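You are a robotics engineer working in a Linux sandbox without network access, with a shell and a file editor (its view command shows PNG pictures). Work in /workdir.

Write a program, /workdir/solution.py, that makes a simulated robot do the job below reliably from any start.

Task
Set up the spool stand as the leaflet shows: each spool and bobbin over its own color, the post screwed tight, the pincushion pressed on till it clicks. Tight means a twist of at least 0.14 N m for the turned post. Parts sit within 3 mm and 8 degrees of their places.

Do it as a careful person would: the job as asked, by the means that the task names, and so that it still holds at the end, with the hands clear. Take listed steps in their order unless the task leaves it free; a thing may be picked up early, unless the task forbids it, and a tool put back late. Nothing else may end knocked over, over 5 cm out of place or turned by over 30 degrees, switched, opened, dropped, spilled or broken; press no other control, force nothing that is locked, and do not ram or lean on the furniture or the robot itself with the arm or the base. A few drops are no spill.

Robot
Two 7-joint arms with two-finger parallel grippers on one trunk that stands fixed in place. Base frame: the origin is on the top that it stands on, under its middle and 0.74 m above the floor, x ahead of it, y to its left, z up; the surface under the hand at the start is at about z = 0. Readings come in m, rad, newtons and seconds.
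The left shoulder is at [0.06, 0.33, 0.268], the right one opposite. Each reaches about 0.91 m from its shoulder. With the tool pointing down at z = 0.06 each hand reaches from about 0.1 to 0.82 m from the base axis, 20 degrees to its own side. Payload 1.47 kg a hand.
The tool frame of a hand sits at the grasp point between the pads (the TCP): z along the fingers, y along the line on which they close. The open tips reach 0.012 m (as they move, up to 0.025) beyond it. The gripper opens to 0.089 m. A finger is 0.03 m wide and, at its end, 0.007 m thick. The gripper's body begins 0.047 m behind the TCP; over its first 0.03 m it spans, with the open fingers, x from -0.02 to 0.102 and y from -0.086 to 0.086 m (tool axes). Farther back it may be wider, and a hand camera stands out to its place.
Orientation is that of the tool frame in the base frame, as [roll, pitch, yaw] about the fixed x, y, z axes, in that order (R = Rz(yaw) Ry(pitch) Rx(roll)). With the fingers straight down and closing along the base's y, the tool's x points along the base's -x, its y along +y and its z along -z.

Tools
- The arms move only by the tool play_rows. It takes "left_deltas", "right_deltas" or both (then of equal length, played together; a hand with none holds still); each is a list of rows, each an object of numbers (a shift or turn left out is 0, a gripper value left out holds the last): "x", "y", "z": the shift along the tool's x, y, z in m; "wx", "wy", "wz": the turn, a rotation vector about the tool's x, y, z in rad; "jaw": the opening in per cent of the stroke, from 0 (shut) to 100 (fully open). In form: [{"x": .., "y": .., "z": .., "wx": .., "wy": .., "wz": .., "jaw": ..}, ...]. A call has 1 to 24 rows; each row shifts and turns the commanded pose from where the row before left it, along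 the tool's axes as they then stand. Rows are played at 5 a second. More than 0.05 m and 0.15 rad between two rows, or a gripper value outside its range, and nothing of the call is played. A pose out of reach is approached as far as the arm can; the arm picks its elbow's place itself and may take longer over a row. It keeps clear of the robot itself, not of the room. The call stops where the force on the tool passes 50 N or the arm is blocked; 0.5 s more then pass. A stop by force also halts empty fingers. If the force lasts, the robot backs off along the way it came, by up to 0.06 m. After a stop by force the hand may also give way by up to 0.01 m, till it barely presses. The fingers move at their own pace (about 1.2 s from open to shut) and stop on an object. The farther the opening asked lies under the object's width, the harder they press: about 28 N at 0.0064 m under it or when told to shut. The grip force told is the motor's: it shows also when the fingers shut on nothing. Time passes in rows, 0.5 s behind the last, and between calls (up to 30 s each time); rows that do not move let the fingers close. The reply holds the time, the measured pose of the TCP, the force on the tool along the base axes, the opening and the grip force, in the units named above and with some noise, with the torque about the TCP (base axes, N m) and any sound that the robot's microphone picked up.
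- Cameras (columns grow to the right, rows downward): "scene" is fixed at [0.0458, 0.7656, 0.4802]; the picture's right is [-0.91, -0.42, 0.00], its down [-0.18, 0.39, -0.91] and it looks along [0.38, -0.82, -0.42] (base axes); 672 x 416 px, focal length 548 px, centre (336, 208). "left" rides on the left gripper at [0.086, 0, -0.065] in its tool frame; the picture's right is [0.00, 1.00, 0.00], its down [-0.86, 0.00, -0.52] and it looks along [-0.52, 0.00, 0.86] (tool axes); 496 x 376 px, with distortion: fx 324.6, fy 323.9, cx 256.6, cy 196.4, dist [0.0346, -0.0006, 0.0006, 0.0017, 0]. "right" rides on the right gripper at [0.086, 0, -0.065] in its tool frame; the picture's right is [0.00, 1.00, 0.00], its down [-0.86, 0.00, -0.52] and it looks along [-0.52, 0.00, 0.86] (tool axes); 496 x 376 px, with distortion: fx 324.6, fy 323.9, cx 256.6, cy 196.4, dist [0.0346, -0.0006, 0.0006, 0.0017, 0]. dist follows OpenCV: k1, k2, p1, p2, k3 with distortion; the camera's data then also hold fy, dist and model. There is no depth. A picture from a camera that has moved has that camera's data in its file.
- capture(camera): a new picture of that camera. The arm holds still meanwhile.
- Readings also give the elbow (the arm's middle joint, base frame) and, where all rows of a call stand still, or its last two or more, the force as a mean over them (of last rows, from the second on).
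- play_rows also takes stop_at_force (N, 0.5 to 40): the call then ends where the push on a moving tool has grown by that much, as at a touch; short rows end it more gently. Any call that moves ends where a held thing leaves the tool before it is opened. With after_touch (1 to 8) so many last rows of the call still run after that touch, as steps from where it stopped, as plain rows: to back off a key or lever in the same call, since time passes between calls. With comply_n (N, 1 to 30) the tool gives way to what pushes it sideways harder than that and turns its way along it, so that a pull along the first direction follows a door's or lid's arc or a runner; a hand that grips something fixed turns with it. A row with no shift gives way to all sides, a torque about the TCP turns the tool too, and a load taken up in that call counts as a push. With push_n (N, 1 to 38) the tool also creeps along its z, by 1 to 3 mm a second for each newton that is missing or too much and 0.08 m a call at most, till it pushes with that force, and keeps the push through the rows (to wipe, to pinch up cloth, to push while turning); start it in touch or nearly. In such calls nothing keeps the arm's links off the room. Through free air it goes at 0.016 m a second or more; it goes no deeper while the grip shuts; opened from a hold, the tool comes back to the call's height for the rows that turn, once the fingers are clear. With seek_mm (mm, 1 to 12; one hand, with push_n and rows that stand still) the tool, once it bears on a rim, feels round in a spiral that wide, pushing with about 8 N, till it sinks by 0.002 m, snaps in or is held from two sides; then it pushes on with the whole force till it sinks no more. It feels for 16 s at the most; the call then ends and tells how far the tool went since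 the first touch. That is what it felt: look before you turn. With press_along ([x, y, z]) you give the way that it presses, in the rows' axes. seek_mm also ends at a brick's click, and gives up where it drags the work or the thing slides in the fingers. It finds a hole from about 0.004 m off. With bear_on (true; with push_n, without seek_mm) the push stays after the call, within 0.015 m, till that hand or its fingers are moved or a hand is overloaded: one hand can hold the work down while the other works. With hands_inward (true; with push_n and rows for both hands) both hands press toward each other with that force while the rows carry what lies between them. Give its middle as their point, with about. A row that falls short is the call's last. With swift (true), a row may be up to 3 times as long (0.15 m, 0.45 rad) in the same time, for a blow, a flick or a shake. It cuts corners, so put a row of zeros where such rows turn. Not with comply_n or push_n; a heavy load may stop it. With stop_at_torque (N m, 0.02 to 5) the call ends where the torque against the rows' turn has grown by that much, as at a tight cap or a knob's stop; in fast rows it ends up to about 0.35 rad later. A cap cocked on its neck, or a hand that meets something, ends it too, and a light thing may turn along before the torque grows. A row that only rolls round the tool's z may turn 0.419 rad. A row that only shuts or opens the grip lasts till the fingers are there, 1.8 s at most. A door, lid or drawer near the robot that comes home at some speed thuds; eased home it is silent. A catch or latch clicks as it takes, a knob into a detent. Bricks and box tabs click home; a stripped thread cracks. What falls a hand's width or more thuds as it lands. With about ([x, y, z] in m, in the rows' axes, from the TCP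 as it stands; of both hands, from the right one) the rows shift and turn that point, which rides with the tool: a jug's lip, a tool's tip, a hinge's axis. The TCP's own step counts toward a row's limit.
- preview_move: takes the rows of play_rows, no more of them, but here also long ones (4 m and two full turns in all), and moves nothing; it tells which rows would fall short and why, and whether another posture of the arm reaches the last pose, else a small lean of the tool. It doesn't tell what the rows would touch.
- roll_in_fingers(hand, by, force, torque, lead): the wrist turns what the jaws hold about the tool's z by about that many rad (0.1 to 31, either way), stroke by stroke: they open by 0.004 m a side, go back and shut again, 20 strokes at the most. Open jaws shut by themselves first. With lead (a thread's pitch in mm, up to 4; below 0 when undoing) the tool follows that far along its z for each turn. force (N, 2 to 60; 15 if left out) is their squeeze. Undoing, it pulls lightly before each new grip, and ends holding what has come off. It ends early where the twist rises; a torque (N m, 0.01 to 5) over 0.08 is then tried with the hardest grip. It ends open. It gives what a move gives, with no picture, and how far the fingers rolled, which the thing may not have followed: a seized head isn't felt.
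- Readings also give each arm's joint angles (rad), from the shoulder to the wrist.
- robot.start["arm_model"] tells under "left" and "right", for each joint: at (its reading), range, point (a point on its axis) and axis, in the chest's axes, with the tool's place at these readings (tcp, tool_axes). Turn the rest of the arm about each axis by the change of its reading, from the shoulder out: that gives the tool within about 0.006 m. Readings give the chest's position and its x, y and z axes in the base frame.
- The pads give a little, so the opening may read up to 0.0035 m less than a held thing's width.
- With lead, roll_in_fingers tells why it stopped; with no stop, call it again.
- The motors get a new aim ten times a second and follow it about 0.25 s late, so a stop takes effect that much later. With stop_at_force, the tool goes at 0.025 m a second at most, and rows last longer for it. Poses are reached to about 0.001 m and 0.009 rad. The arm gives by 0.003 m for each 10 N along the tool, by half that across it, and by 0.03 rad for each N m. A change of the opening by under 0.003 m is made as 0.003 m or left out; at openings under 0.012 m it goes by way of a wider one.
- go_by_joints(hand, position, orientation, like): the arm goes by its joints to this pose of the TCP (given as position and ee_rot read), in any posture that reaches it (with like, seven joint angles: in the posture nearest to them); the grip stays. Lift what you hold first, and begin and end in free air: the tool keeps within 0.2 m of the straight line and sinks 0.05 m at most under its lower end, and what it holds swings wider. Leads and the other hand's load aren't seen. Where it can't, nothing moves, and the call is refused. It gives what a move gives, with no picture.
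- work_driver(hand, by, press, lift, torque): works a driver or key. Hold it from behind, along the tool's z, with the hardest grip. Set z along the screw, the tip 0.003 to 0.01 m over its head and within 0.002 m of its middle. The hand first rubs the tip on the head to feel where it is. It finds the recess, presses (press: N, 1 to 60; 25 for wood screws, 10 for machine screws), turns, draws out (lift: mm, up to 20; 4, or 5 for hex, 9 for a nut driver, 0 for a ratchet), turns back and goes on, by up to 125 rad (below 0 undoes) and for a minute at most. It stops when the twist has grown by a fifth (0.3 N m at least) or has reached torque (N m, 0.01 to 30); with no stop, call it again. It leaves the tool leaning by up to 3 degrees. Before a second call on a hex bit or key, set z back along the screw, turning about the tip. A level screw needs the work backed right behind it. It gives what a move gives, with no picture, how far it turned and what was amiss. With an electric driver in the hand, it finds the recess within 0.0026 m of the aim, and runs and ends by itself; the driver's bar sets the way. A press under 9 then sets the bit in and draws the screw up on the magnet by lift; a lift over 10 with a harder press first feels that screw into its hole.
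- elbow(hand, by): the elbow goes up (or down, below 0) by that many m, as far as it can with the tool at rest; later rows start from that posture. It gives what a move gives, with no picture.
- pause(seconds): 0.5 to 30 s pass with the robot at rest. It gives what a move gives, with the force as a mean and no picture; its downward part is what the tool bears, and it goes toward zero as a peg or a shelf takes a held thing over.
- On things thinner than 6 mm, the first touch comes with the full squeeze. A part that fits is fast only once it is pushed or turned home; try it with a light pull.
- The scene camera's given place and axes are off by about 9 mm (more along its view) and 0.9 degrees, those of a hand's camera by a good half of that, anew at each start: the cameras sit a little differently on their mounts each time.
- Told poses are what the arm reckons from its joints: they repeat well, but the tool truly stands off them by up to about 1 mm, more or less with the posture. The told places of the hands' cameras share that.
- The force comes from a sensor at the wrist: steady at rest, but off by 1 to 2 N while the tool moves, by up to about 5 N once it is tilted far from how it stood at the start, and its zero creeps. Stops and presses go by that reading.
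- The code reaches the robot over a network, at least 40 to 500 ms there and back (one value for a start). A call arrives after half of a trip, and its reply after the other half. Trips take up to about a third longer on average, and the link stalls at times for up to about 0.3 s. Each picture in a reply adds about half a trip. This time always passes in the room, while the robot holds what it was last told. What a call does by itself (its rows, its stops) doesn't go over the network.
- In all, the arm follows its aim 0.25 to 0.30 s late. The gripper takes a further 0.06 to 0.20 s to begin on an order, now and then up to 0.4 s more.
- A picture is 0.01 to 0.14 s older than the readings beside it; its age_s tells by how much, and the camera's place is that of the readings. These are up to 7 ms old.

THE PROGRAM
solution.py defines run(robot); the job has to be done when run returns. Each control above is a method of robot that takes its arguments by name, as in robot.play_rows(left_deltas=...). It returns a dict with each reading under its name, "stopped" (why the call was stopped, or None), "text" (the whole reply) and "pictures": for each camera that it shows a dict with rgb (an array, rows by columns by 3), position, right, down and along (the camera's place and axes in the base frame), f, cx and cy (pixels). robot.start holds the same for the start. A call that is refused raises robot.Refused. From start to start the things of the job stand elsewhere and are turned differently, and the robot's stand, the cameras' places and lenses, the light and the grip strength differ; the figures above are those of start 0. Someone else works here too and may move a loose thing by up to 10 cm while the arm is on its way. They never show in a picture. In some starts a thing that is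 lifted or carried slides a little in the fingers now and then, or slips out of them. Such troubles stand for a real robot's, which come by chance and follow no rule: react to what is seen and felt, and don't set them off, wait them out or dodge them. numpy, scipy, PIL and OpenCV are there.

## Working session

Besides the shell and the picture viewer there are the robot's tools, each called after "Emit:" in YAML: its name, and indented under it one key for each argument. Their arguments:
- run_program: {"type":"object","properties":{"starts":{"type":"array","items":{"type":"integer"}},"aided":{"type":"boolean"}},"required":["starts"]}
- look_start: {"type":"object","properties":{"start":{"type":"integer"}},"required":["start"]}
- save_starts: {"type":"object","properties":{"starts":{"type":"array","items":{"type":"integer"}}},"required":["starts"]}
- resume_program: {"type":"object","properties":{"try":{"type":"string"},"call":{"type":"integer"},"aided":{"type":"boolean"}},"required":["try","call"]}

Start 0 reads:
time: 0.0
left_position: [0.3832, 0.3042, 0.289]
left_ee_rot: [3.142, 0.0, 3.14]
left_contact_force: [0.0, 0.0, 0.0]
left_torque: [0.0, 0.0, 0.0]
left_grip_width: 0.0888
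left_gripper_force: 0.1
left_joint angles: [1.087, -0.78, -0.731, 2.325, -0.492, 1.466, -2.567]
left_elbow: [0.0081, 0.504, 0.5039]
right_position: [0.4561, -0.0786, 0.2727]
right_ee_rot: [3.141, 0.0, 3.141]
right_contact_force: [0.0, 0.0, 0.0]
right_torque: [0.0, 0.0, 0.0]
right_grip_width: 0.0888
right_gripper_force: 0.0
right_joint angles: [0.494, -0.026, 0.07, 1.941, 0.002, 1.227, -2.578]
right_elbow: [0.0981, -0.306, 0.562]
chest position: [-0.0001, -0.0001, 0.2681]
chest axes: [[1.0, 0.0, 0.0], [0.0, 1.0, 0.0], [0.0, 0.0, 1.0]]
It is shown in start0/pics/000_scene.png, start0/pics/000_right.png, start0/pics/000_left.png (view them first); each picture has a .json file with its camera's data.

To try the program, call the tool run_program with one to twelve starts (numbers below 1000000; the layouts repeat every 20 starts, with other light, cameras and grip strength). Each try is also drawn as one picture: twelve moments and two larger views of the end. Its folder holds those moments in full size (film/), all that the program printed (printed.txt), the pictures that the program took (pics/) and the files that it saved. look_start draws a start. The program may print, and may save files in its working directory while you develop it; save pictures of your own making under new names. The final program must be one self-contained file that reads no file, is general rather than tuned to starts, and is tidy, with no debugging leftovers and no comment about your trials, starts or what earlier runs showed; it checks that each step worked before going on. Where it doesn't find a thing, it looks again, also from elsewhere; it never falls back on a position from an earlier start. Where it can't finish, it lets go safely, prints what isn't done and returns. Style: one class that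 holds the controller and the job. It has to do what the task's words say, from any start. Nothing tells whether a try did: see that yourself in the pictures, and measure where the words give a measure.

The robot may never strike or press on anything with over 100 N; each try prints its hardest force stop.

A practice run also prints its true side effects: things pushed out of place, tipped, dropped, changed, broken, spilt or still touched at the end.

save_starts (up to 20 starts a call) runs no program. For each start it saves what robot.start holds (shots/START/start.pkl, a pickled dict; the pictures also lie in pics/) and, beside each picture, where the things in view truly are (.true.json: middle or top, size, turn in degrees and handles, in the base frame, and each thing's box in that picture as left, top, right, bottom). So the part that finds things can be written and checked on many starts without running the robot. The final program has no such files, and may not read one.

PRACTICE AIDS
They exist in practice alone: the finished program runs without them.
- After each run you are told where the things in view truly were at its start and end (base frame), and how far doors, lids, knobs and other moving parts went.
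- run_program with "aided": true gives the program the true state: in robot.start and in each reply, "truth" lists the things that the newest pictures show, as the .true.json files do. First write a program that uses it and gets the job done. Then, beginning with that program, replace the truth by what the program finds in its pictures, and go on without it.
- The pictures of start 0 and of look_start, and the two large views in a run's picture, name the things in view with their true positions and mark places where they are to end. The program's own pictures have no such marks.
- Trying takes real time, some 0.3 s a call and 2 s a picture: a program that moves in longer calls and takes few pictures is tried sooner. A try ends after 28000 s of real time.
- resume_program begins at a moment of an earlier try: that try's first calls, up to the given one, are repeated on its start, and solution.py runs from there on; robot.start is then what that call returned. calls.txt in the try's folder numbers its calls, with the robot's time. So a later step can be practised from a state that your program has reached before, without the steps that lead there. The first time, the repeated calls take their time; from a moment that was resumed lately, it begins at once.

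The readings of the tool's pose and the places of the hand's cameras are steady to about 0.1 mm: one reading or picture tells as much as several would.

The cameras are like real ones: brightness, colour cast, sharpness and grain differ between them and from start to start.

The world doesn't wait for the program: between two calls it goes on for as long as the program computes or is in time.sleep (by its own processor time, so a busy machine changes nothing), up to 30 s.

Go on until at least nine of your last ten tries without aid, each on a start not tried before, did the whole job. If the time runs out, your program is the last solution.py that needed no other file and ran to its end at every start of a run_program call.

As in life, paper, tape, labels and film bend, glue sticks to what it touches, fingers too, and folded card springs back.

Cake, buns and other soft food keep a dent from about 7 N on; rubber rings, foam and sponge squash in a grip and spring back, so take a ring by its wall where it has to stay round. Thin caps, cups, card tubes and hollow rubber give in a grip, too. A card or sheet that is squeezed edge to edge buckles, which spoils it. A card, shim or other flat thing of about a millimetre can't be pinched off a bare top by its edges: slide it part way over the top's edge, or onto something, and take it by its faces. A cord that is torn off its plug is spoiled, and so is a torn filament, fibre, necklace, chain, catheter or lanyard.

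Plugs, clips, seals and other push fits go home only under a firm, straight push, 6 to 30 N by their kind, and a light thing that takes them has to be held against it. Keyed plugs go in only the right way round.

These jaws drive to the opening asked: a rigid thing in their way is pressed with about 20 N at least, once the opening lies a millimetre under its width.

```bash
cd /workdir; ls -laR . | head -50; for f in start0/pics/*.json; do echo $f; cat $f; echo; done; nproc; python3 -c "import cv2,scipy,numpy;print(cv2.__version__,scipy.__version__,numpy.__version__)"
```

```text
.:
total 16
drwxr-xr-x  4 agent agent 4096 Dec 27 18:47 .
drwxr-xr-x 22 root  root  4096 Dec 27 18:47 ..
drwxr-xr-x  2 agent agent 4096 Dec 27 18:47 pics
drwxr-xr-x  3 agent agent 4096 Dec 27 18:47 start0

./pics:
total 8
drwxr-xr-x 2 agent agent 4096 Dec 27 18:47 .
drwxr-xr-x 4 agent agent 4096 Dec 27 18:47 ..

./start0:
total 12
drwxr-xr-x 3 agent agent 4096 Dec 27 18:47 .
drwxr-xr-x 4 agent agent 4096 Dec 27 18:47 ..
drwxr-xr-x 2 agent agent 4096 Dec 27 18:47 pics

./start0/pics:
total 996
drwxr-xr-x 2 agent agent   4096 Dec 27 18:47 .
drwxr-xr-x 3 agent agent   4096 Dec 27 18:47 ..
-rw-r--r-- 1 agent agent    268 Jan  1  1970 000_left.json
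-rw-r--r-- 1 agent agent 265919 Jan  1  1970 000_left.png
-rw-r--r-- 1 agent agent    275 Jan  1  1970 000_right.json
-rw-r--r-- 1 agent agent 290259 Jan  1  1970 000_right.png
-rw-r--r-- 1 agent agent    197 Jan  1  1970 000_scene.json
-rw-r--r-- 1 agent agent 441099 Jan  1  1970 000_scene.png
start0/pics/000_left.json
{"position": [0.2969, 0.3036, 0.3525], "right": [0.0, 1.0, 0.0001], "down": [0.8568, -0.0001, 0.5155], "along": [0.5155, 0.0001, -0.8568], "f": 324.6, "cx": 256.6, "cy": 196.4, "fy": 323.9, "dist": [0.0346, -0.0006, 0.0006, 0.0017, 0], "model": "radial", "age_s": 0.1}
start0/pics/000_right.json
{"position": [0.3701, -0.079, 0.3381], "right": [-0.0004, 1.0, -0.0007], "down": [0.8568, 0.0007, 0.5156], "along": [0.5156, -0.0005, -0.8568], "f": 324.6, "cx": 256.6, "cy": 196.4, "fy": 323.9, "dist": [0.0346, -0.0006, 0.0006, 0.0017, 0], "model": "radial", "age_s": 0.109}
start0/pics/000_scene.json
{"position": [0.0458, 0.7656, 0.4802], "right": [-0.9086, -0.4176, 0.0], "down": [-0.1772, 0.3856, -0.9055], "along": [0.3781, -0.8227, -0.4244], "f": 547.5, "cx": 336.0, "cy": 208.0, "age_s": 0.1}
2
4.12.0 1.16.1 2.3.5
```

View /workdir/start0/pics/000_scene.png

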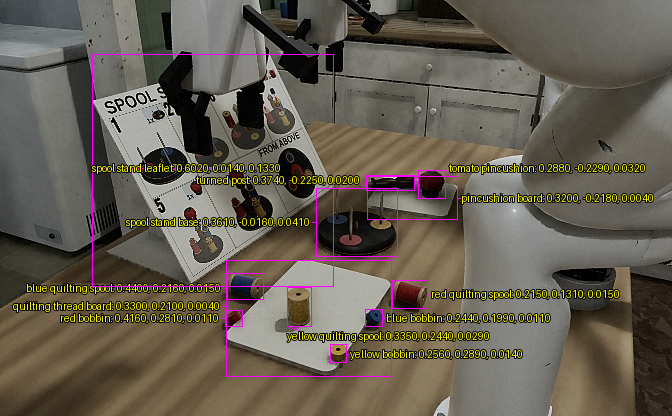

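View /workdir/start0/pics/000_right.png

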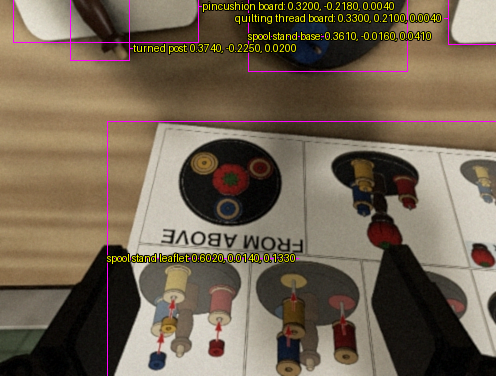

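View /workdir/start0/pics/000_left.png

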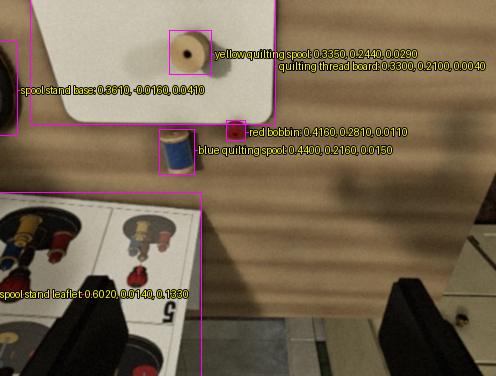

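Emit:
save_starts:
  starts: [0,1,2,3,4,5,6,7,8,9,10,11,12,13,14,15,16,17,18,19]

```text
shots/0: start.pkl, pics/000_scene.true.json, pics/000_right.true.json, pics/000_left.true.json
shots/1: start.pkl, pics/000_scene.true.json, pics/000_right.true.json, pics/000_left.true.json
shots/2: start.pkl, pics/000_scene.true.json, pics/000_right.true.json, pics/000_left.true.json
shots/3: start.pkl, pics/000_scene.true.json, pics/000_right.true.json, pics/000_left.true.json
shots/4: start.pkl, pics/000_scene.true.json, pics/000_right.true.json, pics/000_left.true.json
shots/5: start.pkl, pics/000_scene.true.json, pics/000_right.true.json, pics/000_left.true.json
shots/6: start.pkl, pics/000_scene.true.json, pics/000_right.true.json, pics/000_left.true.json
shots/7: start.pkl, pics/000_scene.true.json, pics/000_right.true.json, pics/000_left.true.json
shots/8: start.pkl, pics/000_scene.true.json, pics/000_right.true.json, pics/000_left.true.json
shots/9: start.pkl, pics/000_scene.true.json, pics/000_right.true.json, pics/000_left.true.json
shots/10: start.pkl, pics/000_scene.true.json, pics/000_right.true.json, pics/000_left.true.json
shots/11: start.pkl, pics/000_scene.true.json, pics/000_right.true.json, pics/000_left.true.json
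shots/12: start.pkl, pics/000_scene.true.json, pics/000_right.true.json, pics/000_left.true.json
shots/13: start.pkl, pics/000_scene.true.json, pics/000_right.true.json, pics/000_left.true.json
shots/14: start.pkl, pics/000_scene.true.json, pics/000_right.true.json, pics/000_left.true.json
shots/15: start.pkl, pics/000_scene.true.json, pics/000_right.true.json, pics/000_left.true.json
shots/16: start.pkl, pics/000_scene.true.json, pics/000_right.true.json, pics/000_left.true.json
shots/17: start.pkl, pics/000_scene.true.json, pics/000_right.true.json, pics/000_left.true.json
shots/18: start.pkl, pics/000_scene.true.json, pics/000_right.true.json, pics/000_left.true.json
shots/19: start.pkl, pics/000_scene.true.json, pics/000_right.true.json, pics/000_left.true.json
```

```bash
cd /workdir; ls -R shots/0; cat shots/0/pics/000_scene.true.json; echo; python3 -c "
import pickle
d=pickle.load(open('shots/0/start.pkl','rb'))
for k,v in d.items():
    if k=='pictures':
        for c,p in v.items(): print(c,{a:(b if a!='rgb' else b.shape) for a,b in p.items()})
    else: print(k,':',v)
"
```

```text
shots/0:
pics
start.pkl

shots/0/pics:
000_left.json
000_left.png
000_left.true.json
000_right.json
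000_right.png
000_right.true.json
000_scene.json
000_scene.png
000_scene.true.json
{"time_s": 0.0, "things": [{"name": "spool stand base", "centre": [0.361, -0.016, 0.041], "size": [0.142, 0.142, 0.081], "yaw": -109.0, "tilt": 0, "foot_top_z": [0.0, 0.081], "box": [316, 188, 397, 256]}, {"name": "red quilting spool", "centre": [0.215, 0.131, 0.015], "size": [0.03, 0.03, 0.042], "yaw": 87.0, "tilt": 90, "foot_top_z": [-0.004, 0.033], "box": [392, 280, 427, 308]}, {"name": "red bobbin", "centre": [0.416, 0.281, 0.011], "size": [0.02, 0.02, 0.012], "yaw": -82.0, "tilt": 36, "foot_top_z": [-0.001, 0.022], "box": [225, 310, 242, 326]}, {"name": "yellow quilting spool", "centre": [0.335, 0.244, 0.029], "size": [0.03, 0.03, 0.042], "yaw": 100.0, "tilt": 0, "foot_top_z": [0.008, 0.05], "box": [287, 287, 311, 326]}, {"name": "yellow bobbin", "centre": [0.256, 0.289, 0.014], "size": [0.02, 0.02, 0.012], "yaw": 84.0, "tilt": 0, "foot_top_z": [0.008, 0.02], "box": [330, 344, 346, 362]}, {"name": "blue quilting spool", "centre": [0.44, 0.216, 0.015], "size": [0.03, 0.03, 0.042], "yaw": 95.0, "tilt": 90, "foot_top_z": [-0.003, 0.034], "box": [227, 273, 263, 299]}, {"name": "blue bobbin", "centre": [0.244, 0.199, 0.011], "size": [0.02, 0.02, 0.012], "yaw": 105.0, "tilt": 35, "foot_top_z": [-0.002, 0.023], "box": [365, 309, 382, 326]}, {"name": "turned post", "centre": [0.374, -0.225, 0.02], "size": [0.028, 0.027, 0.099], "yaw": 114.0, "tilt": 94, "foot_top_z": [0.001, 0.039], "box": [366, 175, 414, 190]}, {"name": "tomato pincushion", "centre": [0.288, -0.229, 0.032], "size": [0.052, 0.052, 0.048], "yaw": -105.0, "tilt": 0, "foot_top_z": [0.008, 0.056], "box": [418, 170, 445, 198]}, {"name": "spool stand leaflet", "centre": [0.602, 0.014, 0.133], "size": [0.42, 0.193, 0.265], "yaw": -96.0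, "tilt": 0, "foot_top_z": [0.0, 0.265], "box": [92, 54, 333, 286]}, {"name": "quilting thread board", "centre": [0.33, 0.21, 0.004], "size": [0.22, 0.16, 0.008], "yaw": -90.0, "tilt": 0, "foot_top_z": [0.0, 0.008], "box": [226, 260, 391, 376]}, {"name": "pincushion board", "centre": [0.32, -0.218, 0.004], "size": [0.16, 0.16, 0.008], "yaw": -84.0, "tilt": 0, "foot_top_z": [0.0, 0.008], "box": [367, 176, 457, 219]}]}
stopped : None
text : time: 0.0
left_position: [0.3832, 0.3042, 0.289]
left_ee_rot: [3.142, 0.0, 3.14]
left_contact_force: [0.0, 0.0, 0.0]
left_torque: [0.0, 0.0, 0.0]
left_grip_width: 0.0888
left_gripper_force: 0.1
left_joint angles: [1.087, -0.78, -0.731, 2.325, -0.492, 1.466, -2.567]
left_elbow: [0.0081, 0.504, 0.5039]
right_position: [0.4561, -0.0786, 0.2727]
right_ee_rot: [3.141, 0.0, 3.141]
right_contact_force: [0.0, 0.0, 0.0]
right_torque: [0.0, 0.0, 0.0]
right_grip_width: 0.0888
right_gripper_force: 0.0
right_joint angles: [0.494, -0.026, 0.07, 1.941, 0.002, 1.227, -2.578]
right_elbow: [0.0981, -0.306, 0.562]
chest position: [-0.0001, -0.0001, 0.2681]
chest axes: [[1.0, 0.0, 0.0], [0.0, 1.0, 0.0], [0.0, 0.0, 1.0]]
time : 0.0
left_position : [0.3832, 0.3042, 0.289]
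left_ee_rot : [3.142, 0.0, 3.14]
left_contact_force : [0.0, 0.0, 0.0]
left_torque : [0.0, 0.0, 0.0]
left_grip_width : 0.0888
left_gripper_force : 0.1
left_joint angles : [1.087, -0.78, -0.731, 2.325, -0.492, 1.466, -2.567]
left_elbow : [0.0081, 0.504, 0.5039]
right_position : [0.4561, -0.0786, 0.2727]
right_ee_rot : [3.141, 0.0, 3.141]
right_contact_force : [0.0, 0.0, 0.0]
right_torque : [0.0, 0.0, 0.0]
right_grip_width : 0.0888
right_gripper_force : 0.0
right_joint angles : [0.494, -0.026, 0.07, 1.941, 0.002, 1.227, -2.578]
right_elbow : [0.0981, -0.306, 0.562]
chest position : [-0.0001, -0.0001, 0.2681]
chest axes : [[1.0, 0.0, 0.0], [0.0, 1.0, 0.0], [0.0, 0.0, 1.0]]
scene {'position': array([0.0458, 0.7656, 0.4802]), 'right': array([-0.9086, -0.4176,  0.    ]), 'down': array([-0.1772,  0.3856, -0.9055]), 'along': array([ 0.3781, -0.8227, -0.4244]), 'f': 547.5, 'cx': 336.0, 'cy': 208.0, 'age_s': 0.1, 'rgb': (416, 672, 3)}
right {'position': array([ 0.3701, -0.079 ,  0.3381]), 'right': array([-4.e-04,  1.e+00, -7.e-04]), 'down': array([8.568e-01, 7.000e-04, 5.156e-01]), 'along': array([ 5.156e-01, -5.000e-04, -8.568e-01]), 'f': 324.6, 'cx': 256.6, 'cy': 196.4, 'fy': 323.9, 'dist': array([ 0.0346, -0.0006,  0.0006,  0.0017,  0.    ]), 'model': 'radial', 'age_s': 0.109, 'rgb': (376, 496, 3)}
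left {'position': array([0.2969, 0.3036, 0.3525]), 'right': array([0.e+00, 1.e+00, 1.e-04]), 'down': array([ 8.568e-01, -1.000e-04,  5.155e-01]), 'along': array([ 5.155e-01,  1.000e-04, -8.568e-01]), 'f': 324.6, 'cx': 256.6, 'cy': 196.4, 'fy': 323.9, 'dist': array([ 0.0346, -0.0006,  0.0006,  0.0017,  0.    ]), 'model': 'radial', 'age_s': 0.1, 'rgb': (376, 496, 3)}
arm_model : {'left': {'at': [1.08664, -0.77964, -0.73094, 2.3246, -0.49148, 1.4666, -2.56755], 'range': [[-3.05433, 3.05433], [-2.02458, 2.05949], [-3.05433, 3.05433], [-0.05236, 3.15905], [-3.05433, 3.05433], [-1.65806, 3.10669], [-3.05433, 3.05433]], 'point': [[0.06, 0.33, 0.0], [0.06, 0.33, 0.0], [-0.0359, 0.5123, 0.2084], [0.0081, 0.504, 0.2359], [0.3198, 0.3455, 0.2679], [0.3198, 0.3455, 0.2679], [0.3835, 0.3042, 0.1708]], 'axis': [[0.0, 0.0, -1.0], [0.8851, 0.4654, 0.0], [0.3272, -0.6223, -0.7111], [0.4381, 0.7667, -0.4693], [-0.8344, 0.541, 0.105], [0.544, 0.8391, -0.0001], [0.0008, -0.0004, 1.0]], 'slides': [False, False, False, False, False, False, False], 'tcp': [0.3834, 0.3043, 0.021], 'tool_axes': [[-1.0, 0.0013, 0.0008], [0.0013, 1.0, 0.0004], [-0.0008, 0.0004, -1.0]]}, 'right': {'at': [0.49375, -0.02653, 0.07051, 1.94168, 0.00227, 1.22714, -2.5775], 'range': [[-3.05433, 3.05433], [-2.02458, 2.05949], [-3.05433, 3.05433], [-0.05236, 3.15905], [-3.05433, 3.05433], [-1.65806, 3.10669], [-3.05433, 3.05433]], 'point': [[0.06, -0.33, 0.0], [0.06, -0.33, 0.0], [0.0532, -0.3337, 0.2929], [0.0975, -0.3056, 0.2943], [0.3921, -0.1193, 0.2516], [0.3921, -0.1193, 0.2516], [0.4563, -0.0787, 0.1546]], 'axis': [[0.0, 0.0, 1.0], [-0.4739, 0.8806, 0.0], [-0.0234, -0.0126, 0.9996], [-0.5347, 0.845, -0.0019], [0.7958, 0.5028, -0.3376], [-0.5341, 0.8454, 0.0002], [-0.0007, -0.0002, -1.0]], 'slides': [False, False, False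, False, False, False, False], 'tcp': [0.4562, -0.0788, 0.0048], 'tool_axes': [[-1.0, 0.0007, 0.0007], [0.0007, 1.0, -0.0002], [-0.0007, -0.0002, -1.0]]}}
```

```bash
cd /workdir; mkdir -p v; python3 -c "
import pickle,numpy as np,cv2
for g in range(4):
    ims=[]
    for s in range(g*6,min(20,g*6+6)):
        d=pickle.load(open(f'shots/{s}/start.pkl','rb'))
        im=d['pictures']['scene']['rgb'][:,:,::-1].copy()
        cv2.putText(im,str(s),(5,25),0,0.9,(0,255,255),2)
        ims.append(im)
    while len(ims)<6: ims.append(np.zeros_like(ims[0]))
    cv2.imwrite(f'v/scenes{g}.png',np.vstack([np.hstack(ims[i:i+2]) for i in (0,2,4)]))
"
```

```text
(no output)
```

View /workdir/v/scenes0.png

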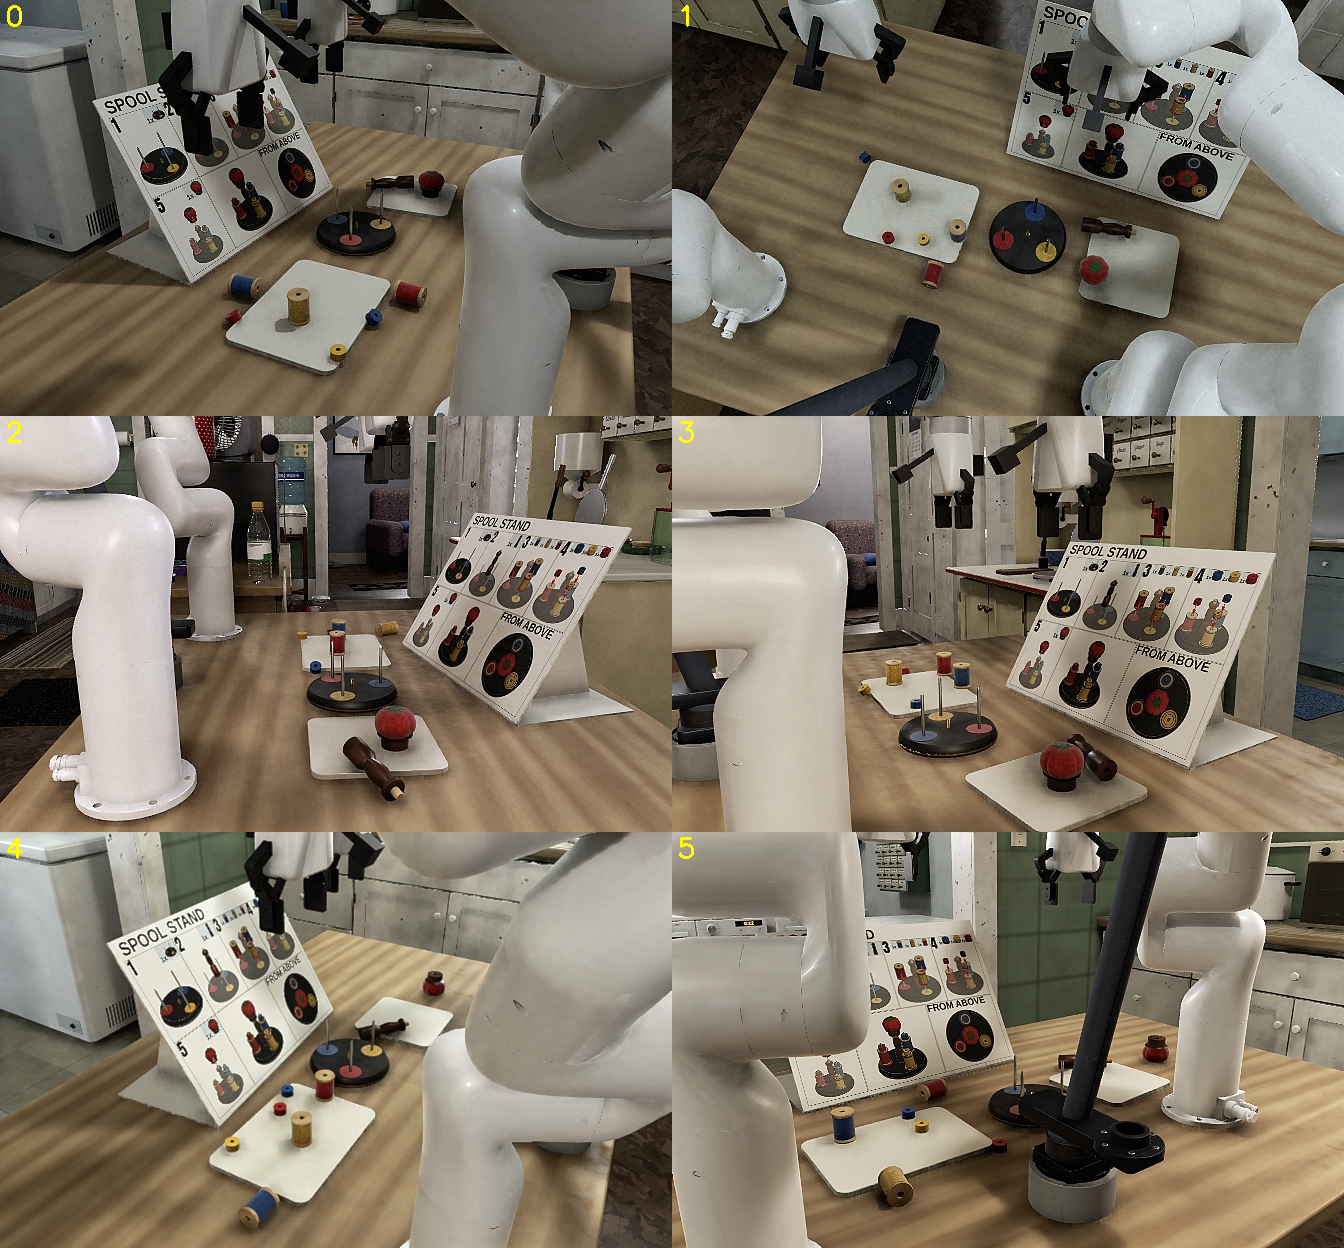

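```bash
cd /workdir; python3 -c "
import json,pickle
for s in range(20):
    T={}
    for c in ('scene','left','right'):
        for t in json.load(open(f'shots/{s}/pics/000_{c}.true.json'))['things']: T[t['name']]=t
    d=pickle.load(open(f'shots/{s}/start.pkl','rb'))
    print('==',s,d['left_position'],d['right_position'],d['pictures']['scene']['position'])
    for n,t in T.items(): print('  ',n[:22].ljust(22),*t['centre'],'|',*t['size'],'|',int(t['yaw']),t['tilt'])
" > v/truth.txt; head -120 v/truth.txt
```

```text
== 0 [0.3832, 0.3042, 0.289] [0.4561, -0.0786, 0.2727] [0.0458 0.7656 0.4802]
   spool stand base       0.361 -0.016 0.041 | 0.142 0.142 0.081 | -109 0
   red quilting spool     0.215 0.131 0.015 | 0.03 0.03 0.042 | 87 90
   red bobbin             0.416 0.281 0.011 | 0.02 0.02 0.012 | -82 36
   yellow quilting spool  0.335 0.244 0.029 | 0.03 0.03 0.042 | 100 0
   yellow bobbin          0.256 0.289 0.014 | 0.02 0.02 0.012 | 84 0
   blue quilting spool    0.44 0.216 0.015 | 0.03 0.03 0.042 | 95 90
   blue bobbin            0.244 0.199 0.011 | 0.02 0.02 0.012 | 105 35
   turned post            0.374 -0.225 0.02 | 0.028 0.027 0.099 | 114 94
   tomato pincushion      0.288 -0.229 0.032 | 0.052 0.052 0.048 | -105 0
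   spool stand leaflet    0.602 0.014 0.133 | 0.42 0.193 0.265 | -96 0
   quilting thread board  0.33 0.21 0.004 | 0.22 0.16 0.008 | -90 0
   pincushion board       0.32 -0.218 0.004 | 0.16 0.16 0.008 | -84 0
== 1 [0.3502, 0.1756, 0.3294] [0.4314, -0.168, 0.2679] [-0.0801 -0.1607  0.9907]
   spool stand base       0.29 -0.11 0.041 | 0.142 0.142 0.081 | -90 0
   red quilting spool     0.17 0.03 0.015 | 0.03 0.03 0.042 | -88 90
   red bobbin             0.213 0.13 0.014 | 0.02 0.02 0.012 | -38 0
   yellow quilting spool  0.302 0.135 0.029 | 0.03 0.03 0.042 | 131 0
   yellow bobbin          0.228 0.068 0.014 | 0.02 0.02 0.012 | -112 0
   blue quilting spool    0.256 0.011 0.029 | 0.03 0.03 0.042 | 119 0
   blue bobbin            0.356 0.234 0.01 | 0.02 0.02 0.012 | -23 90
   turned post            0.343 -0.248 0.021 | 0.028 0.027 0.099 | 7 90
   tomato pincushion      0.252 -0.238 0.032 | 0.052 0.052 0.048 | -174 0
   spool stand leaflet    0.532 -0.237 0.133 | 0.42 0.193 0.265 | -93 0
   pincushion board       0.289 -0.301 0.004 | 0.16 0.16 0.008 | -89 0
   quilting thread board  0.28 0.11 0.004 | 0.22 0.16 0.008 | -90 0
== 2 [0.403, 0.228, 0.3352] [0.3671, -0.1364, 0.3408] [ 0.2336 -0.9075  0.3355]
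   spool stand base       0.323 -0.076 0.041 | 0.142 0.142 0.081 | -83 0
   red quilting spool     0.318 0.132 0.029 | 0.03 0.03 0.042 | -51 0
   red bobbin             0.319 0.277 0.01 | 0.02 0.02 0.012 | -38 32
   yellow quilting spool  0.439 0.284 0.015 | 0.03 0.03 0.042 | 115 90
   yellow bobbin          0.254 0.25 0.014 | 0.02 0.02 0.012 | -178 0
   blue quilting spool    0.329 0.229 0.029 | 0.03 0.03 0.042 | -180 0
   blue bobbin            0.272 0.044 0.011 | 0.02 0.02 0.012 | -170 36
   turned post            0.319 -0.345 0.018 | 0.028 0.027 0.099 | 22 98
   tomato pincushion      0.356 -0.266 0.032 | 0.052 0.052 0.048 | -97 0
   quilting thread board  0.33 0.16 0.004 | 0.22 0.16 0.008 | -90 0
   pincushion board       0.33 -0.25 0.004 | 0.16 0.16 0.008 | -90 0
   spool stand leaflet    0.59 0.013 0.133 | 0.42 0.193 0.265 | -80 0
== 3 [0.4194, 0.1961, 0.3046] [0.4322, -0.1659, 0.2982] [ 0.0266 -0.781   0.3125]
   spool stand base       0.301 -0.062 0.041 | 0.142 0.142 0.081 | 112 0
   red quilting spool     0.408 0.233 0.029 | 0.03 0.03 0.042 | -26 0
   red bobbin             0.342 0.278 0.01 | 0.02 0.02 0.012 | -170 30
   yellow quilting spool  0.303 0.218 0.029 | 0.03 0.03 0.042 | 119 0
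   yellow bobbin          0.243 0.198 0.01 | 0.02 0.02 0.012 | -72 32
   blue quilting spool    0.406 0.139 0.029 | 0.03 0.03 0.042 | 33 0
   blue bobbin            0.297 0.07 0.014 | 0.02 0.02 0.012 | 143 0
   turned post            0.419 -0.24 0.021 | 0.028 0.027 0.099 | 171 90
   tomato pincushion      0.359 -0.273 0.032 | 0.052 0.052 0.048 | 103 0
   spool stand leaflet    0.601 -0.082 0.133 | 0.42 0.193 0.265 | -84 0
   quilting thread board  0.33 0.16 0.004 | 0.22 0.16 0.008 | -90 0
   pincushion board       0.354 -0.263 0.004 | 0.16 0.16 0.008 | -82 0
== 4 [0.3481, 0.1795, 0.3283] [0.4435, -0.1312, 0.2882] [-0.0035  0.7259  0.5272]
   spool stand base       0.353 -0.001 0.041 | 0.142 0.142 0.081 | -91 0
   red quilting spool     0.341 0.11 0.029 | 0.03 0.03 0.042 | -169 0
   red bobbin             0.38 0.179 0.014 | 0.02 0.02 0.012 | 81 0
   yellow quilting spool  0.317 0.218 0.029 | 0.03 0.03 0.042 | 96 0
   yellow bobbin          0.393 0.279 0.014 | 0.02 0.02 0.012 | 75 0
   blue quilting spool    0.294 0.355 0.015 | 0.03 0.03 0.042 | 176 90
   blue bobbin            0.396 0.134 0.014 | 0.02 0.02 0.012 | -159 0
   turned post            0.342 -0.125 0.019 | 0.028 0.027 0.099 | -41 85
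   tomato pincushion      0.327 -0.361 0.024 | 0.052 0.052 0.048 | 18 180
   spool stand leaflet    0.555 0.049 0.133 | 0.42 0.193 0.265 | -85 0
   pincushion board       0.33 -0.2 0.004 | 0.16 0.16 0.008 | -90 0
   quilting thread board  0.33 0.21 0.004 | 0.22 0.16 0.008 | -90 0
== 5 [0.4631, 0.0045, 0.3596] [0.4105, -0.3537, 0.3133] [-0.415   0.3942  0.367 ]
   spool stand base       0.223 -0.119 0.041 | 0.142 0.142 0.081 | -89 0
   red quilting spool     0.358 -0.013 0.015 | 0.03 0.03 0.042 | -167 90
   red bobbin             0.145 0.0 0.006 | 0.02 0.02 0.012 | 161 0
   yellow quilting spool  0.12 0.164 0.015 | 0.03 0.03 0.042 | 81 90
   yellow bobbin          0.245 0.065 0.014 | 0.02 0.02 0.012 | 35 0
   blue quilting spool    0.283 0.164 0.029 | 0.03 0.03 0.042 | -164 0
   blue bobbin            0.298 0.06 0.014 | 0.02 0.02 0.012 | 80 0
   turned post            0.308 -0.313 0.019 | 0.028 0.027 0.099 | -49 84
   tomato pincushion      0.268 -0.465 0.024 | 0.052 0.052 0.048 | -106 180
   spool stand leaflet    0.519 -0.025 0.133 | 0.42 0.193 0.265 | -88 0
   pincushion board       0.235 -0.301 0.004 | 0.16 0.16 0.008 | -85 0
   quilting thread board  0.23 0.11 0.004 | 0.22 0.16 0.008 | -90 0
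== 6 [0.4546, 0.2939, 0.2929] [0.4447, -0.1279, 0.2514] [-0.0134  0.7186  0.4392]
   spool stand base       0.329 -0.062 0.041 | 0.142 0.142 0.081 | 167 0
   red quilting spool     0.302 0.186 0.029 | 0.03 0.03 0.042 | -164 0
   red bobbin             0.289 0.277 0.01 | 0.02 0.02 0.012 | -165 33
   yellow quilting spool  0.401 0.265 0.029 | 0.03 0.03 0.042 | 48 0
   yellow bobbin          0.244 0.088 0.011 | 0.02 0.02 0.012 | 102 36
   blue quilting spool    0.353 0.08 0.029 | 0.03 0.03 0.042 | 56 0
   blue bobbin            0.426 0.165 0.01 | 0.02 0.02 0.012 | -89 90
   turned post            0.307 -0.288 0.021 | 0.028 0.027 0.099 | -128 90
   tomato pincushion      0.397 -0.248 0.032 | 0.052 0.052 0.048 | 72 0
   spool stand leaflet    0.597 0.066 0.133 | 0.42 0.193 0.265 | -84 0
   pincushion board       0.334 -0.256 0.004 | 0.16 0.16 0.008 | -90 0
   quilting thread board  0.33 0.16 0.004 | 0.22 0.16 0.008 | -90 0
== 7 [0.396, 0.4979, 0.323] [0.3889, 0.0472, 0.3009] [0.0349 0.9542 0.4082]
   spool stand base       0.262 0.039 0.041 | 0.142 0.142 0.081 | 165 0
   red quilting spool     0.341 0.168 0.029 | 0.03 0.03 0.042 | -169 0
   red bobbin             0.204 0.226 0.014 | 0.02 0.02 0.012 | 148 0
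   yellow quilting spool  0.341 0.338 0.029 | 0.03 0.03 0.042 | -25 0
   yellow bobbin          0.204 0.157 0.014 | 0.02 0.02 0.012 | 155 0
   blue quilting spool    0.39 0.203 0.015 | 0.03 0.03 0.042 | -96 90
   blue bobbin            0.225 0.376 0.011 | 0.02 0.02 0.012 | 17 38
   turned post            0.313 -0.236 0.019 | 0.028 0.027 0.099 | 1 98
   tomato pincushion      0.335 -0.106 0.032 | 0.052 0.052 0.048 | 39 0
   spool stand leaflet    0.56 0.1 0.133 | 0.42 0.193 0.265 | -90 0
   pincushion board       0.272 -0.151 0.004 | 0.16 0.16 0.008 | -93 0
   quilting thread board  0.28 0.26 0.004 | 0.22 0.16 0.008 | -90 0
== 8 [0.3565, 0.1618, 0.3557] [0.4614, -0.1675, 0.2731] [0.0677 0.6728 0.3826]
   spool stand base       0.306 -0.094 0.041 | 0.142 0.142 0.081 | -86 0
   red quilting spool     0.358 0.025 0.029 | 0.03 0.03 0.042 | -23 0
   red bobbin             0.258 0.201 0.014 | 0.02 0.02 0.012 | -81 0
   yellow quilting spool  0.258 0.125 0.029 | 0.03 0.03 0.042 | -171 0
   yellow bobbin          0.183 0.15 0.01 | 0.02 0.02 0.012 | -90 90
   blue quilting spool    0.267 0.042 0.029 | 0.03 0.03 0.042 | -77 0
   blue bobbin            0.201 0.068 0.014 | 0.02 0.02 0.012 | 15 0
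   turned post            0.268 -0.361 0.021 | 0.028 0.027 0.099 | -120 90
   tomato pincushion      0.371 -0.2 0.023 | 0.052 0.052 0.048 | -15 77
   spool stand leaflet    0.524 -0.071 0.133 | 0.42 0.193 0.265 | -91 0
   pincushion board       0.288 -0.315 0.004 | 0.16 0.16 0.008 | -78 0
   quilting thread board  0.28 0.11 0.004 | 0.22 0.16 0.008 | -90 0
== 9 [0.4613, 0.038, 0.2223] [0.3686, -0.2803, 0.3073] [0.0592 0.6223 0.456 ]
   spool stand base       0.258 -0.118 0.041 | 0.142 0.142 0.081 | -170 0
   red quilting spool     0.267 0.021 0.029 | 0.03 0.03 0.042 | 113 0
```

```bash
cd /workdir; tail -n +118 v/truth.txt
```

```text
== 9 [0.4613, 0.038, 0.2223] [0.3686, -0.2803, 0.3073] [0.0592 0.6223 0.456 ]
   spool stand base       0.258 -0.118 0.041 | 0.142 0.142 0.081 | -170 0
   red quilting spool     0.267 0.021 0.029 | 0.03 0.03 0.042 | 113 0
   red bobbin             0.363 0.065 0.01 | 0.02 0.02 0.012 | -106 90
   yellow quilting spool  0.32 0.18 0.029 | 0.03 0.03 0.042 | -99 0
   yellow bobbin          0.359 -0.01 0.006 | 0.02 0.02 0.012 | 88 0
   blue quilting spool    0.349 0.124 0.029 | 0.03 0.03 0.042 | -24 0
   blue bobbin            0.206 0.105 0.014 | 0.02 0.02 0.012 | -2 0
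   turned post            0.29 -0.426 0.013 | 0.028 0.027 0.099 | -102 90
   tomato pincushion      0.226 -0.31 0.032 | 0.052 0.052 0.048 | -113 0
   spool stand leaflet    0.536 -0.184 0.133 | 0.42 0.193 0.265 | -97 0
   quilting thread board  0.274 0.117 0.004 | 0.22 0.16 0.008 | -99 0
   pincushion board       0.28 -0.3 0.004 | 0.16 0.16 0.008 | -90 0
== 10 [0.3849, 0.2575, 0.3318] [0.4596, -0.058, 0.264] [ 0.0549 -0.6977  0.5042]
   spool stand base       0.321 -0.016 0.041 | 0.142 0.142 0.081 | 0 0
   red quilting spool     0.275 0.269 0.029 | 0.03 0.03 0.042 | -114 0
   red bobbin             0.243 0.221 0.01 | 0.02 0.02 0.012 | -103 34
   yellow quilting spool  0.377 0.232 0.029 | 0.03 0.03 0.042 | -164 0
   yellow bobbin          0.244 0.329 0.01 | 0.02 0.02 0.012 | -139 90
   blue quilting spool    0.288 0.125 0.029 | 0.03 0.03 0.042 | -114 0
   blue bobbin            0.415 0.183 0.011 | 0.02 0.02 0.012 | -121 40
   turned post            0.39 -0.235 0.021 | 0.028 0.027 0.099 | -21 90
   tomato pincushion      0.207 -0.212 0.023 | 0.052 0.052 0.048 | 76 77
   spool stand leaflet    0.556 0.009 0.133 | 0.42 0.193 0.265 | -88 0
   pincushion board       0.328 -0.218 0.004 | 0.16 0.16 0.008 | -99 0
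   quilting thread board  0.33 0.21 0.004 | 0.22 0.16 0.008 | -90 0
== 11 [0.4626, -0.0012, 0.2618] [0.2361, -0.6898, 0.2726] [-0.2346  0.1618  0.8339]
   spool stand base       0.248 -0.165 0.041 | 0.142 0.142 0.081 | 101 0
   red quilting spool     0.293 -0.001 0.029 | 0.03 0.03 0.042 | 88 0
   red bobbin             0.275 0.098 0.014 | 0.02 0.02 0.012 | -178 0
   yellow quilting spool  0.281 0.16 0.029 | 0.03 0.03 0.042 | 38 0
   yellow bobbin          0.34 0.003 0.014 | 0.02 0.02 0.012 | 25 0
   blue quilting spool    0.345 0.125 0.029 | 0.03 0.03 0.042 | 87 0
   blue bobbin            0.256 -0.066 0.01 | 0.02 0.02 0.012 | -177 90
   turned post            0.273 -0.427 0.02 | 0.028 0.027 0.099 | 38 94
   tomato pincushion      0.285 -0.352 0.032 | 0.052 0.052 0.048 | -66 0
   spool stand leaflet    0.537 -0.107 0.133 | 0.42 0.193 0.265 | -89 0
   quilting thread board  0.28 0.06 0.004 | 0.22 0.16 0.008 | -90 0
   pincushion board       0.267 -0.361 0.004 | 0.16 0.16 0.008 | -83 0
== 12 [0.4645, 0.4673, 0.3003] [0.4628, 0.0096, 0.2902] [-0.0685  0.8505  0.508 ]
   spool stand base       0.337 0.029 0.041 | 0.142 0.142 0.081 | -91 0
   red quilting spool     0.398 0.158 0.029 | 0.03 0.03 0.042 | -132 0
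   red bobbin             0.245 0.362 0.011 | 0.02 0.02 0.012 | 45 39
   yellow quilting spool  0.33 0.303 0.029 | 0.03 0.03 0.042 | 95 0
   yellow bobbin          0.254 0.19 0.014 | 0.02 0.02 0.012 | -141 0
   blue quilting spool    0.442 0.298 0.015 | 0.03 0.03 0.042 | 97 90
   blue bobbin            0.409 0.344 0.014 | 0.02 0.02 0.012 | 161 0
   tomato pincushion      0.403 -0.171 0.032 | 0.052 0.052 0.048 | -123 0
   spool stand leaflet    0.59 0.083 0.133 | 0.42 0.193 0.265 | -84 0
   pincushion board       0.34 -0.173 0.004 | 0.16 0.16 0.008 | -85 0
   quilting thread board  0.33 0.264 0.004 | 0.22 0.16 0.008 | -91 0
== 13 [0.4601, 0.2271, 0.2501] [0.3715, -0.125, 0.3113] [ 0.1824 -0.7754  0.3799]
   spool stand base       0.387 -0.065 0.041 | 0.142 0.142 0.081 | -99 0
   red quilting spool     0.329 0.238 0.029 | 0.03 0.03 0.042 | -65 0
   red bobbin             0.255 0.172 0.014 | 0.02 0.02 0.012 | -101 0
   yellow quilting spool  0.256 0.037 0.024 | 0.03 0.03 0.042 | -44 17
   yellow bobbin          0.38 0.214 0.014 | 0.02 0.02 0.012 | 149 0
   blue quilting spool    0.308 0.165 0.029 | 0.03 0.03 0.042 | -134 0
   blue bobbin            0.331 0.056 0.014 | 0.02 0.02 0.012 | 154 0
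   turned post            0.42 -0.249 0.019 | 0.028 0.027 0.099 | 120 98
   tomato pincushion      0.217 -0.265 0.023 | 0.052 0.052 0.048 | -138 76
   quilting thread board  0.333 0.164 0.004 | 0.22 0.16 0.008 | -86 0
   pincushion board       0.336 -0.256 0.004 | 0.16 0.16 0.008 | -93 0
   spool stand leaflet    0.618 -0.049 0.133 | 0.42 0.193 0.265 | -89 0
== 14 [0.4009, 0.2314, 0.2973] [0.3755, -0.1104, 0.3407] [ 0.143  -0.7691  0.4919]
   spool stand base       0.309 -0.058 0.041 | 0.142 0.142 0.081 | -90 0
   red quilting spool     0.35 0.114 0.029 | 0.03 0.03 0.042 | 104 0
   red bobbin             0.229 0.051 0.014 | 0.02 0.02 0.012 | -121 0
   yellow quilting spool  0.322 0.054 0.029 | 0.03 0.03 0.042 | 152 0
   yellow bobbin          0.366 0.237 0.011 | 0.02 0.02 0.012 | 161 36
   blue quilting spool    0.221 0.304 0.015 | 0.03 0.03 0.042 | 179 90
   blue bobbin            0.261 0.209 0.014 | 0.02 0.02 0.012 | 73 0
   turned post            0.23 -0.264 0.021 | 0.028 0.027 0.099 | 107 90
   tomato pincushion      0.294 -0.206 0.032 | 0.052 0.052 0.048 | 87 0
   spool stand leaflet    0.52 -0.122 0.133 | 0.42 0.193 0.265 | -83 0
   quilting thread board  0.28 0.16 0.004 | 0.22 0.16 0.008 | -90 0
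   pincushion board       0.282 -0.264 0.004 | 0.16 0.16 0.008 | -90 0
== 15 [0.3472, 0.1803, 0.3475] [0.4443, -0.1282, 0.2761] [ 0.1225 -0.7743  0.5269]
   spool stand base       0.373 -0.048 0.041 | 0.142 0.142 0.081 | -81 0
   red quilting spool     0.407 0.122 0.029 | 0.03 0.03 0.042 | 14 0
   red bobbin             0.252 0.072 0.014 | 0.02 0.02 0.012 | 112 0
   yellow quilting spool  0.396 0.263 0.029 | 0.03 0.03 0.042 | 54 0
   yellow bobbin          0.261 0.117 0.014 | 0.02 0.02 0.012 | -4 0
   blue quilting spool    0.358 0.19 0.029 | 0.03 0.03 0.042 | 116 0
   blue bobbin            0.269 0.206 0.014 | 0.02 0.02 0.012 | -172 0
   turned post            0.245 -0.272 0.019 | 0.028 0.027 0.099 | -133 98
   tomato pincushion      0.215 -0.169 0.023 | 0.052 0.052 0.048 | 27 75
   spool stand leaflet    0.601 -0.126 0.133 | 0.42 0.193 0.265 | -84 0
   pincushion board       0.33 -0.25 0.004 | 0.16 0.16 0.008 | -90 0
   quilting thread board  0.33 0.16 0.004 | 0.22 0.16 0.008 | -90 0
== 16 [0.3653, 0.1412, 0.3064] [0.434, -0.244, 0.3141] [0.0488 0.7444 0.3997]
   spool stand base       0.301 -0.092 0.041 | 0.142 0.142 0.081 | -90 0
   red quilting spool     0.316 0.161 0.029 | 0.03 0.03 0.042 | -142 0
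   red bobbin             0.364 0.213 0.011 | 0.02 0.02 0.012 | -77 35
   yellow quilting spool  0.384 0.191 0.015 | 0.03 0.03 0.042 | -82 90
   yellow bobbin          0.271 0.045 0.014 | 0.02 0.02 0.012 | 71 0
   blue quilting spool    0.203 0.058 0.029 | 0.03 0.03 0.042 | -24 0
   blue bobbin            0.211 0.117 0.014 | 0.02 0.02 0.012 | 17 0
   turned post            0.25 -0.229 0.02 | 0.028 0.027 0.099 | 160 94
   tomato pincushion      0.358 -0.247 0.032 | 0.052 0.052 0.048 | -41 0
   spool stand leaflet    0.562 -0.128 0.133 | 0.42 0.193 0.265 | -90 0
   quilting thread board  0.28 0.11 0.004 | 0.22 0.16 0.008 | -90 0
   pincushion board       0.28 -0.3 0.004 | 0.16 0.16 0.008 | -90 0
== 17 [0.4736, 0.133, 0.2751] [0.409, -0.2161, 0.3264] [-0.0141 -0.8536  0.3641]
   spool stand base       0.284 -0.158 0.041 | 0.142 0.142 0.081 | -88 0
   red quilting spool     0.309 0.001 0.029 | 0.03 0.03 0.042 | 4 0
   red bobbin             0.366 0.076 0.006 | 0.02 0.02 0.012 | 177 0
   yellow quilting spool  0.276 0.155 0.029 | 0.03 0.03 0.042 | -133 0
   yellow bobbin          0.304 0.099 0.014 | 0.02 0.02 0.012 | 14 0
   blue quilting spool    0.223 0.036 0.029 | 0.03 0.03 0.042 | 40 0
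   turned post            0.236 -0.262 0.019 | 0.028 0.027 0.099 | 15 84
   tomato pincushion      0.216 -0.328 0.032 | 0.052 0.052 0.048 | 101 0
   spool stand leaflet    0.488 -0.179 0.133 | 0.42 0.193 0.265 | -94 0
   quilting thread board  0.257 0.051 0.004 | 0.22 0.16 0.008 | -88 0
   pincushion board       0.28 -0.35 0.004 | 0.16 0.16 0.008 | -90 0
== 18 [0.4972, 0.3803, 0.2507] [0.3866, -0.0616, 0.335] [-0.288   1.0948  0.4441]
   spool stand base       0.317 0.036 0.041 | 0.142 0.142 0.081 | 164 0
   red quilting spool     0.34 0.254 0.029 | 0.03 0.03 0.042 | 160 0
   red bobbin             0.295 0.224 0.014 | 0.02 0.02 0.012 | 156 0
   yellow quilting spool  0.317 0.347 0.029 | 0.03 0.03 0.042 | -160 0
   yellow bobbin          0.345 0.159 0.014 | 0.02 0.02 0.012 | 168 0
   blue quilting spool    0.405 0.287 0.029 | 0.03 0.03 0.042 | -94 0
   blue bobbin            0.248 0.324 0.011 | 0.02 0.02 0.012 | -133 41
   turned post            0.32 -0.085 0.021 | 0.028 0.027 0.099 | 116 91
   tomato pincushion      0.296 -0.313 0.024 | 0.052 0.052 0.048 | -8 180
   quilting thread board  0.34 0.267 0.004 | 0.22 0.16 0.008 | -84 0
   spool stand leaflet    0.562 0.057 0.133 | 0.42 0.193 0.265 | -87 0
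   pincushion board       0.33 -0.15 0.004 | 0.16 0.16 0.008 | -90 0
== 19 [0.466, 0.2551, 0.2906] [0.4287, -0.1741, 0.2825] [ 0.0032 -0.8952  0.3247]
   spool stand base       0.276 -0.066 0.041 | 0.142 0.142 0.081 | -97 0
   red quilting spool     0.313 0.082 0.029 | 0.03 0.03 0.042 | -111 0
   red bobbin             0.354 0.275 0.014 | 0.02 0.02 0.012 | -34 0
   yellow quilting spool  0.194 0.129 0.029 | 0.03 0.03 0.042 | -156 0
   yellow bobbin          0.361 0.129 0.01 | 0.02 0.02 0.012 | 76 90
   blue quilting spool    0.312 0.227 0.029 | 0.03 0.03 0.042 | -136 0
   blue bobbin            0.229 0.177 0.014 | 0.02 0.02 0.012 | -123 0
   turned post            0.331 -0.401 0.013 | 0.028 0.027 0.099 | -71 90
   tomato pincushion      0.206 -0.28 0.032 | 0.052 0.052 0.048 | -143 0
   spool stand leaflet    0.506 -0.118 0.133 | 0.42 0.193 0.265 | -90 0
   pincushion board       0.276 -0.245 0.004 | 0.16 0.16 0.008 | -87 0
   quilting thread board  0.273 0.187 0.004 | 0.22 0.16 0.008 | -102 0
```

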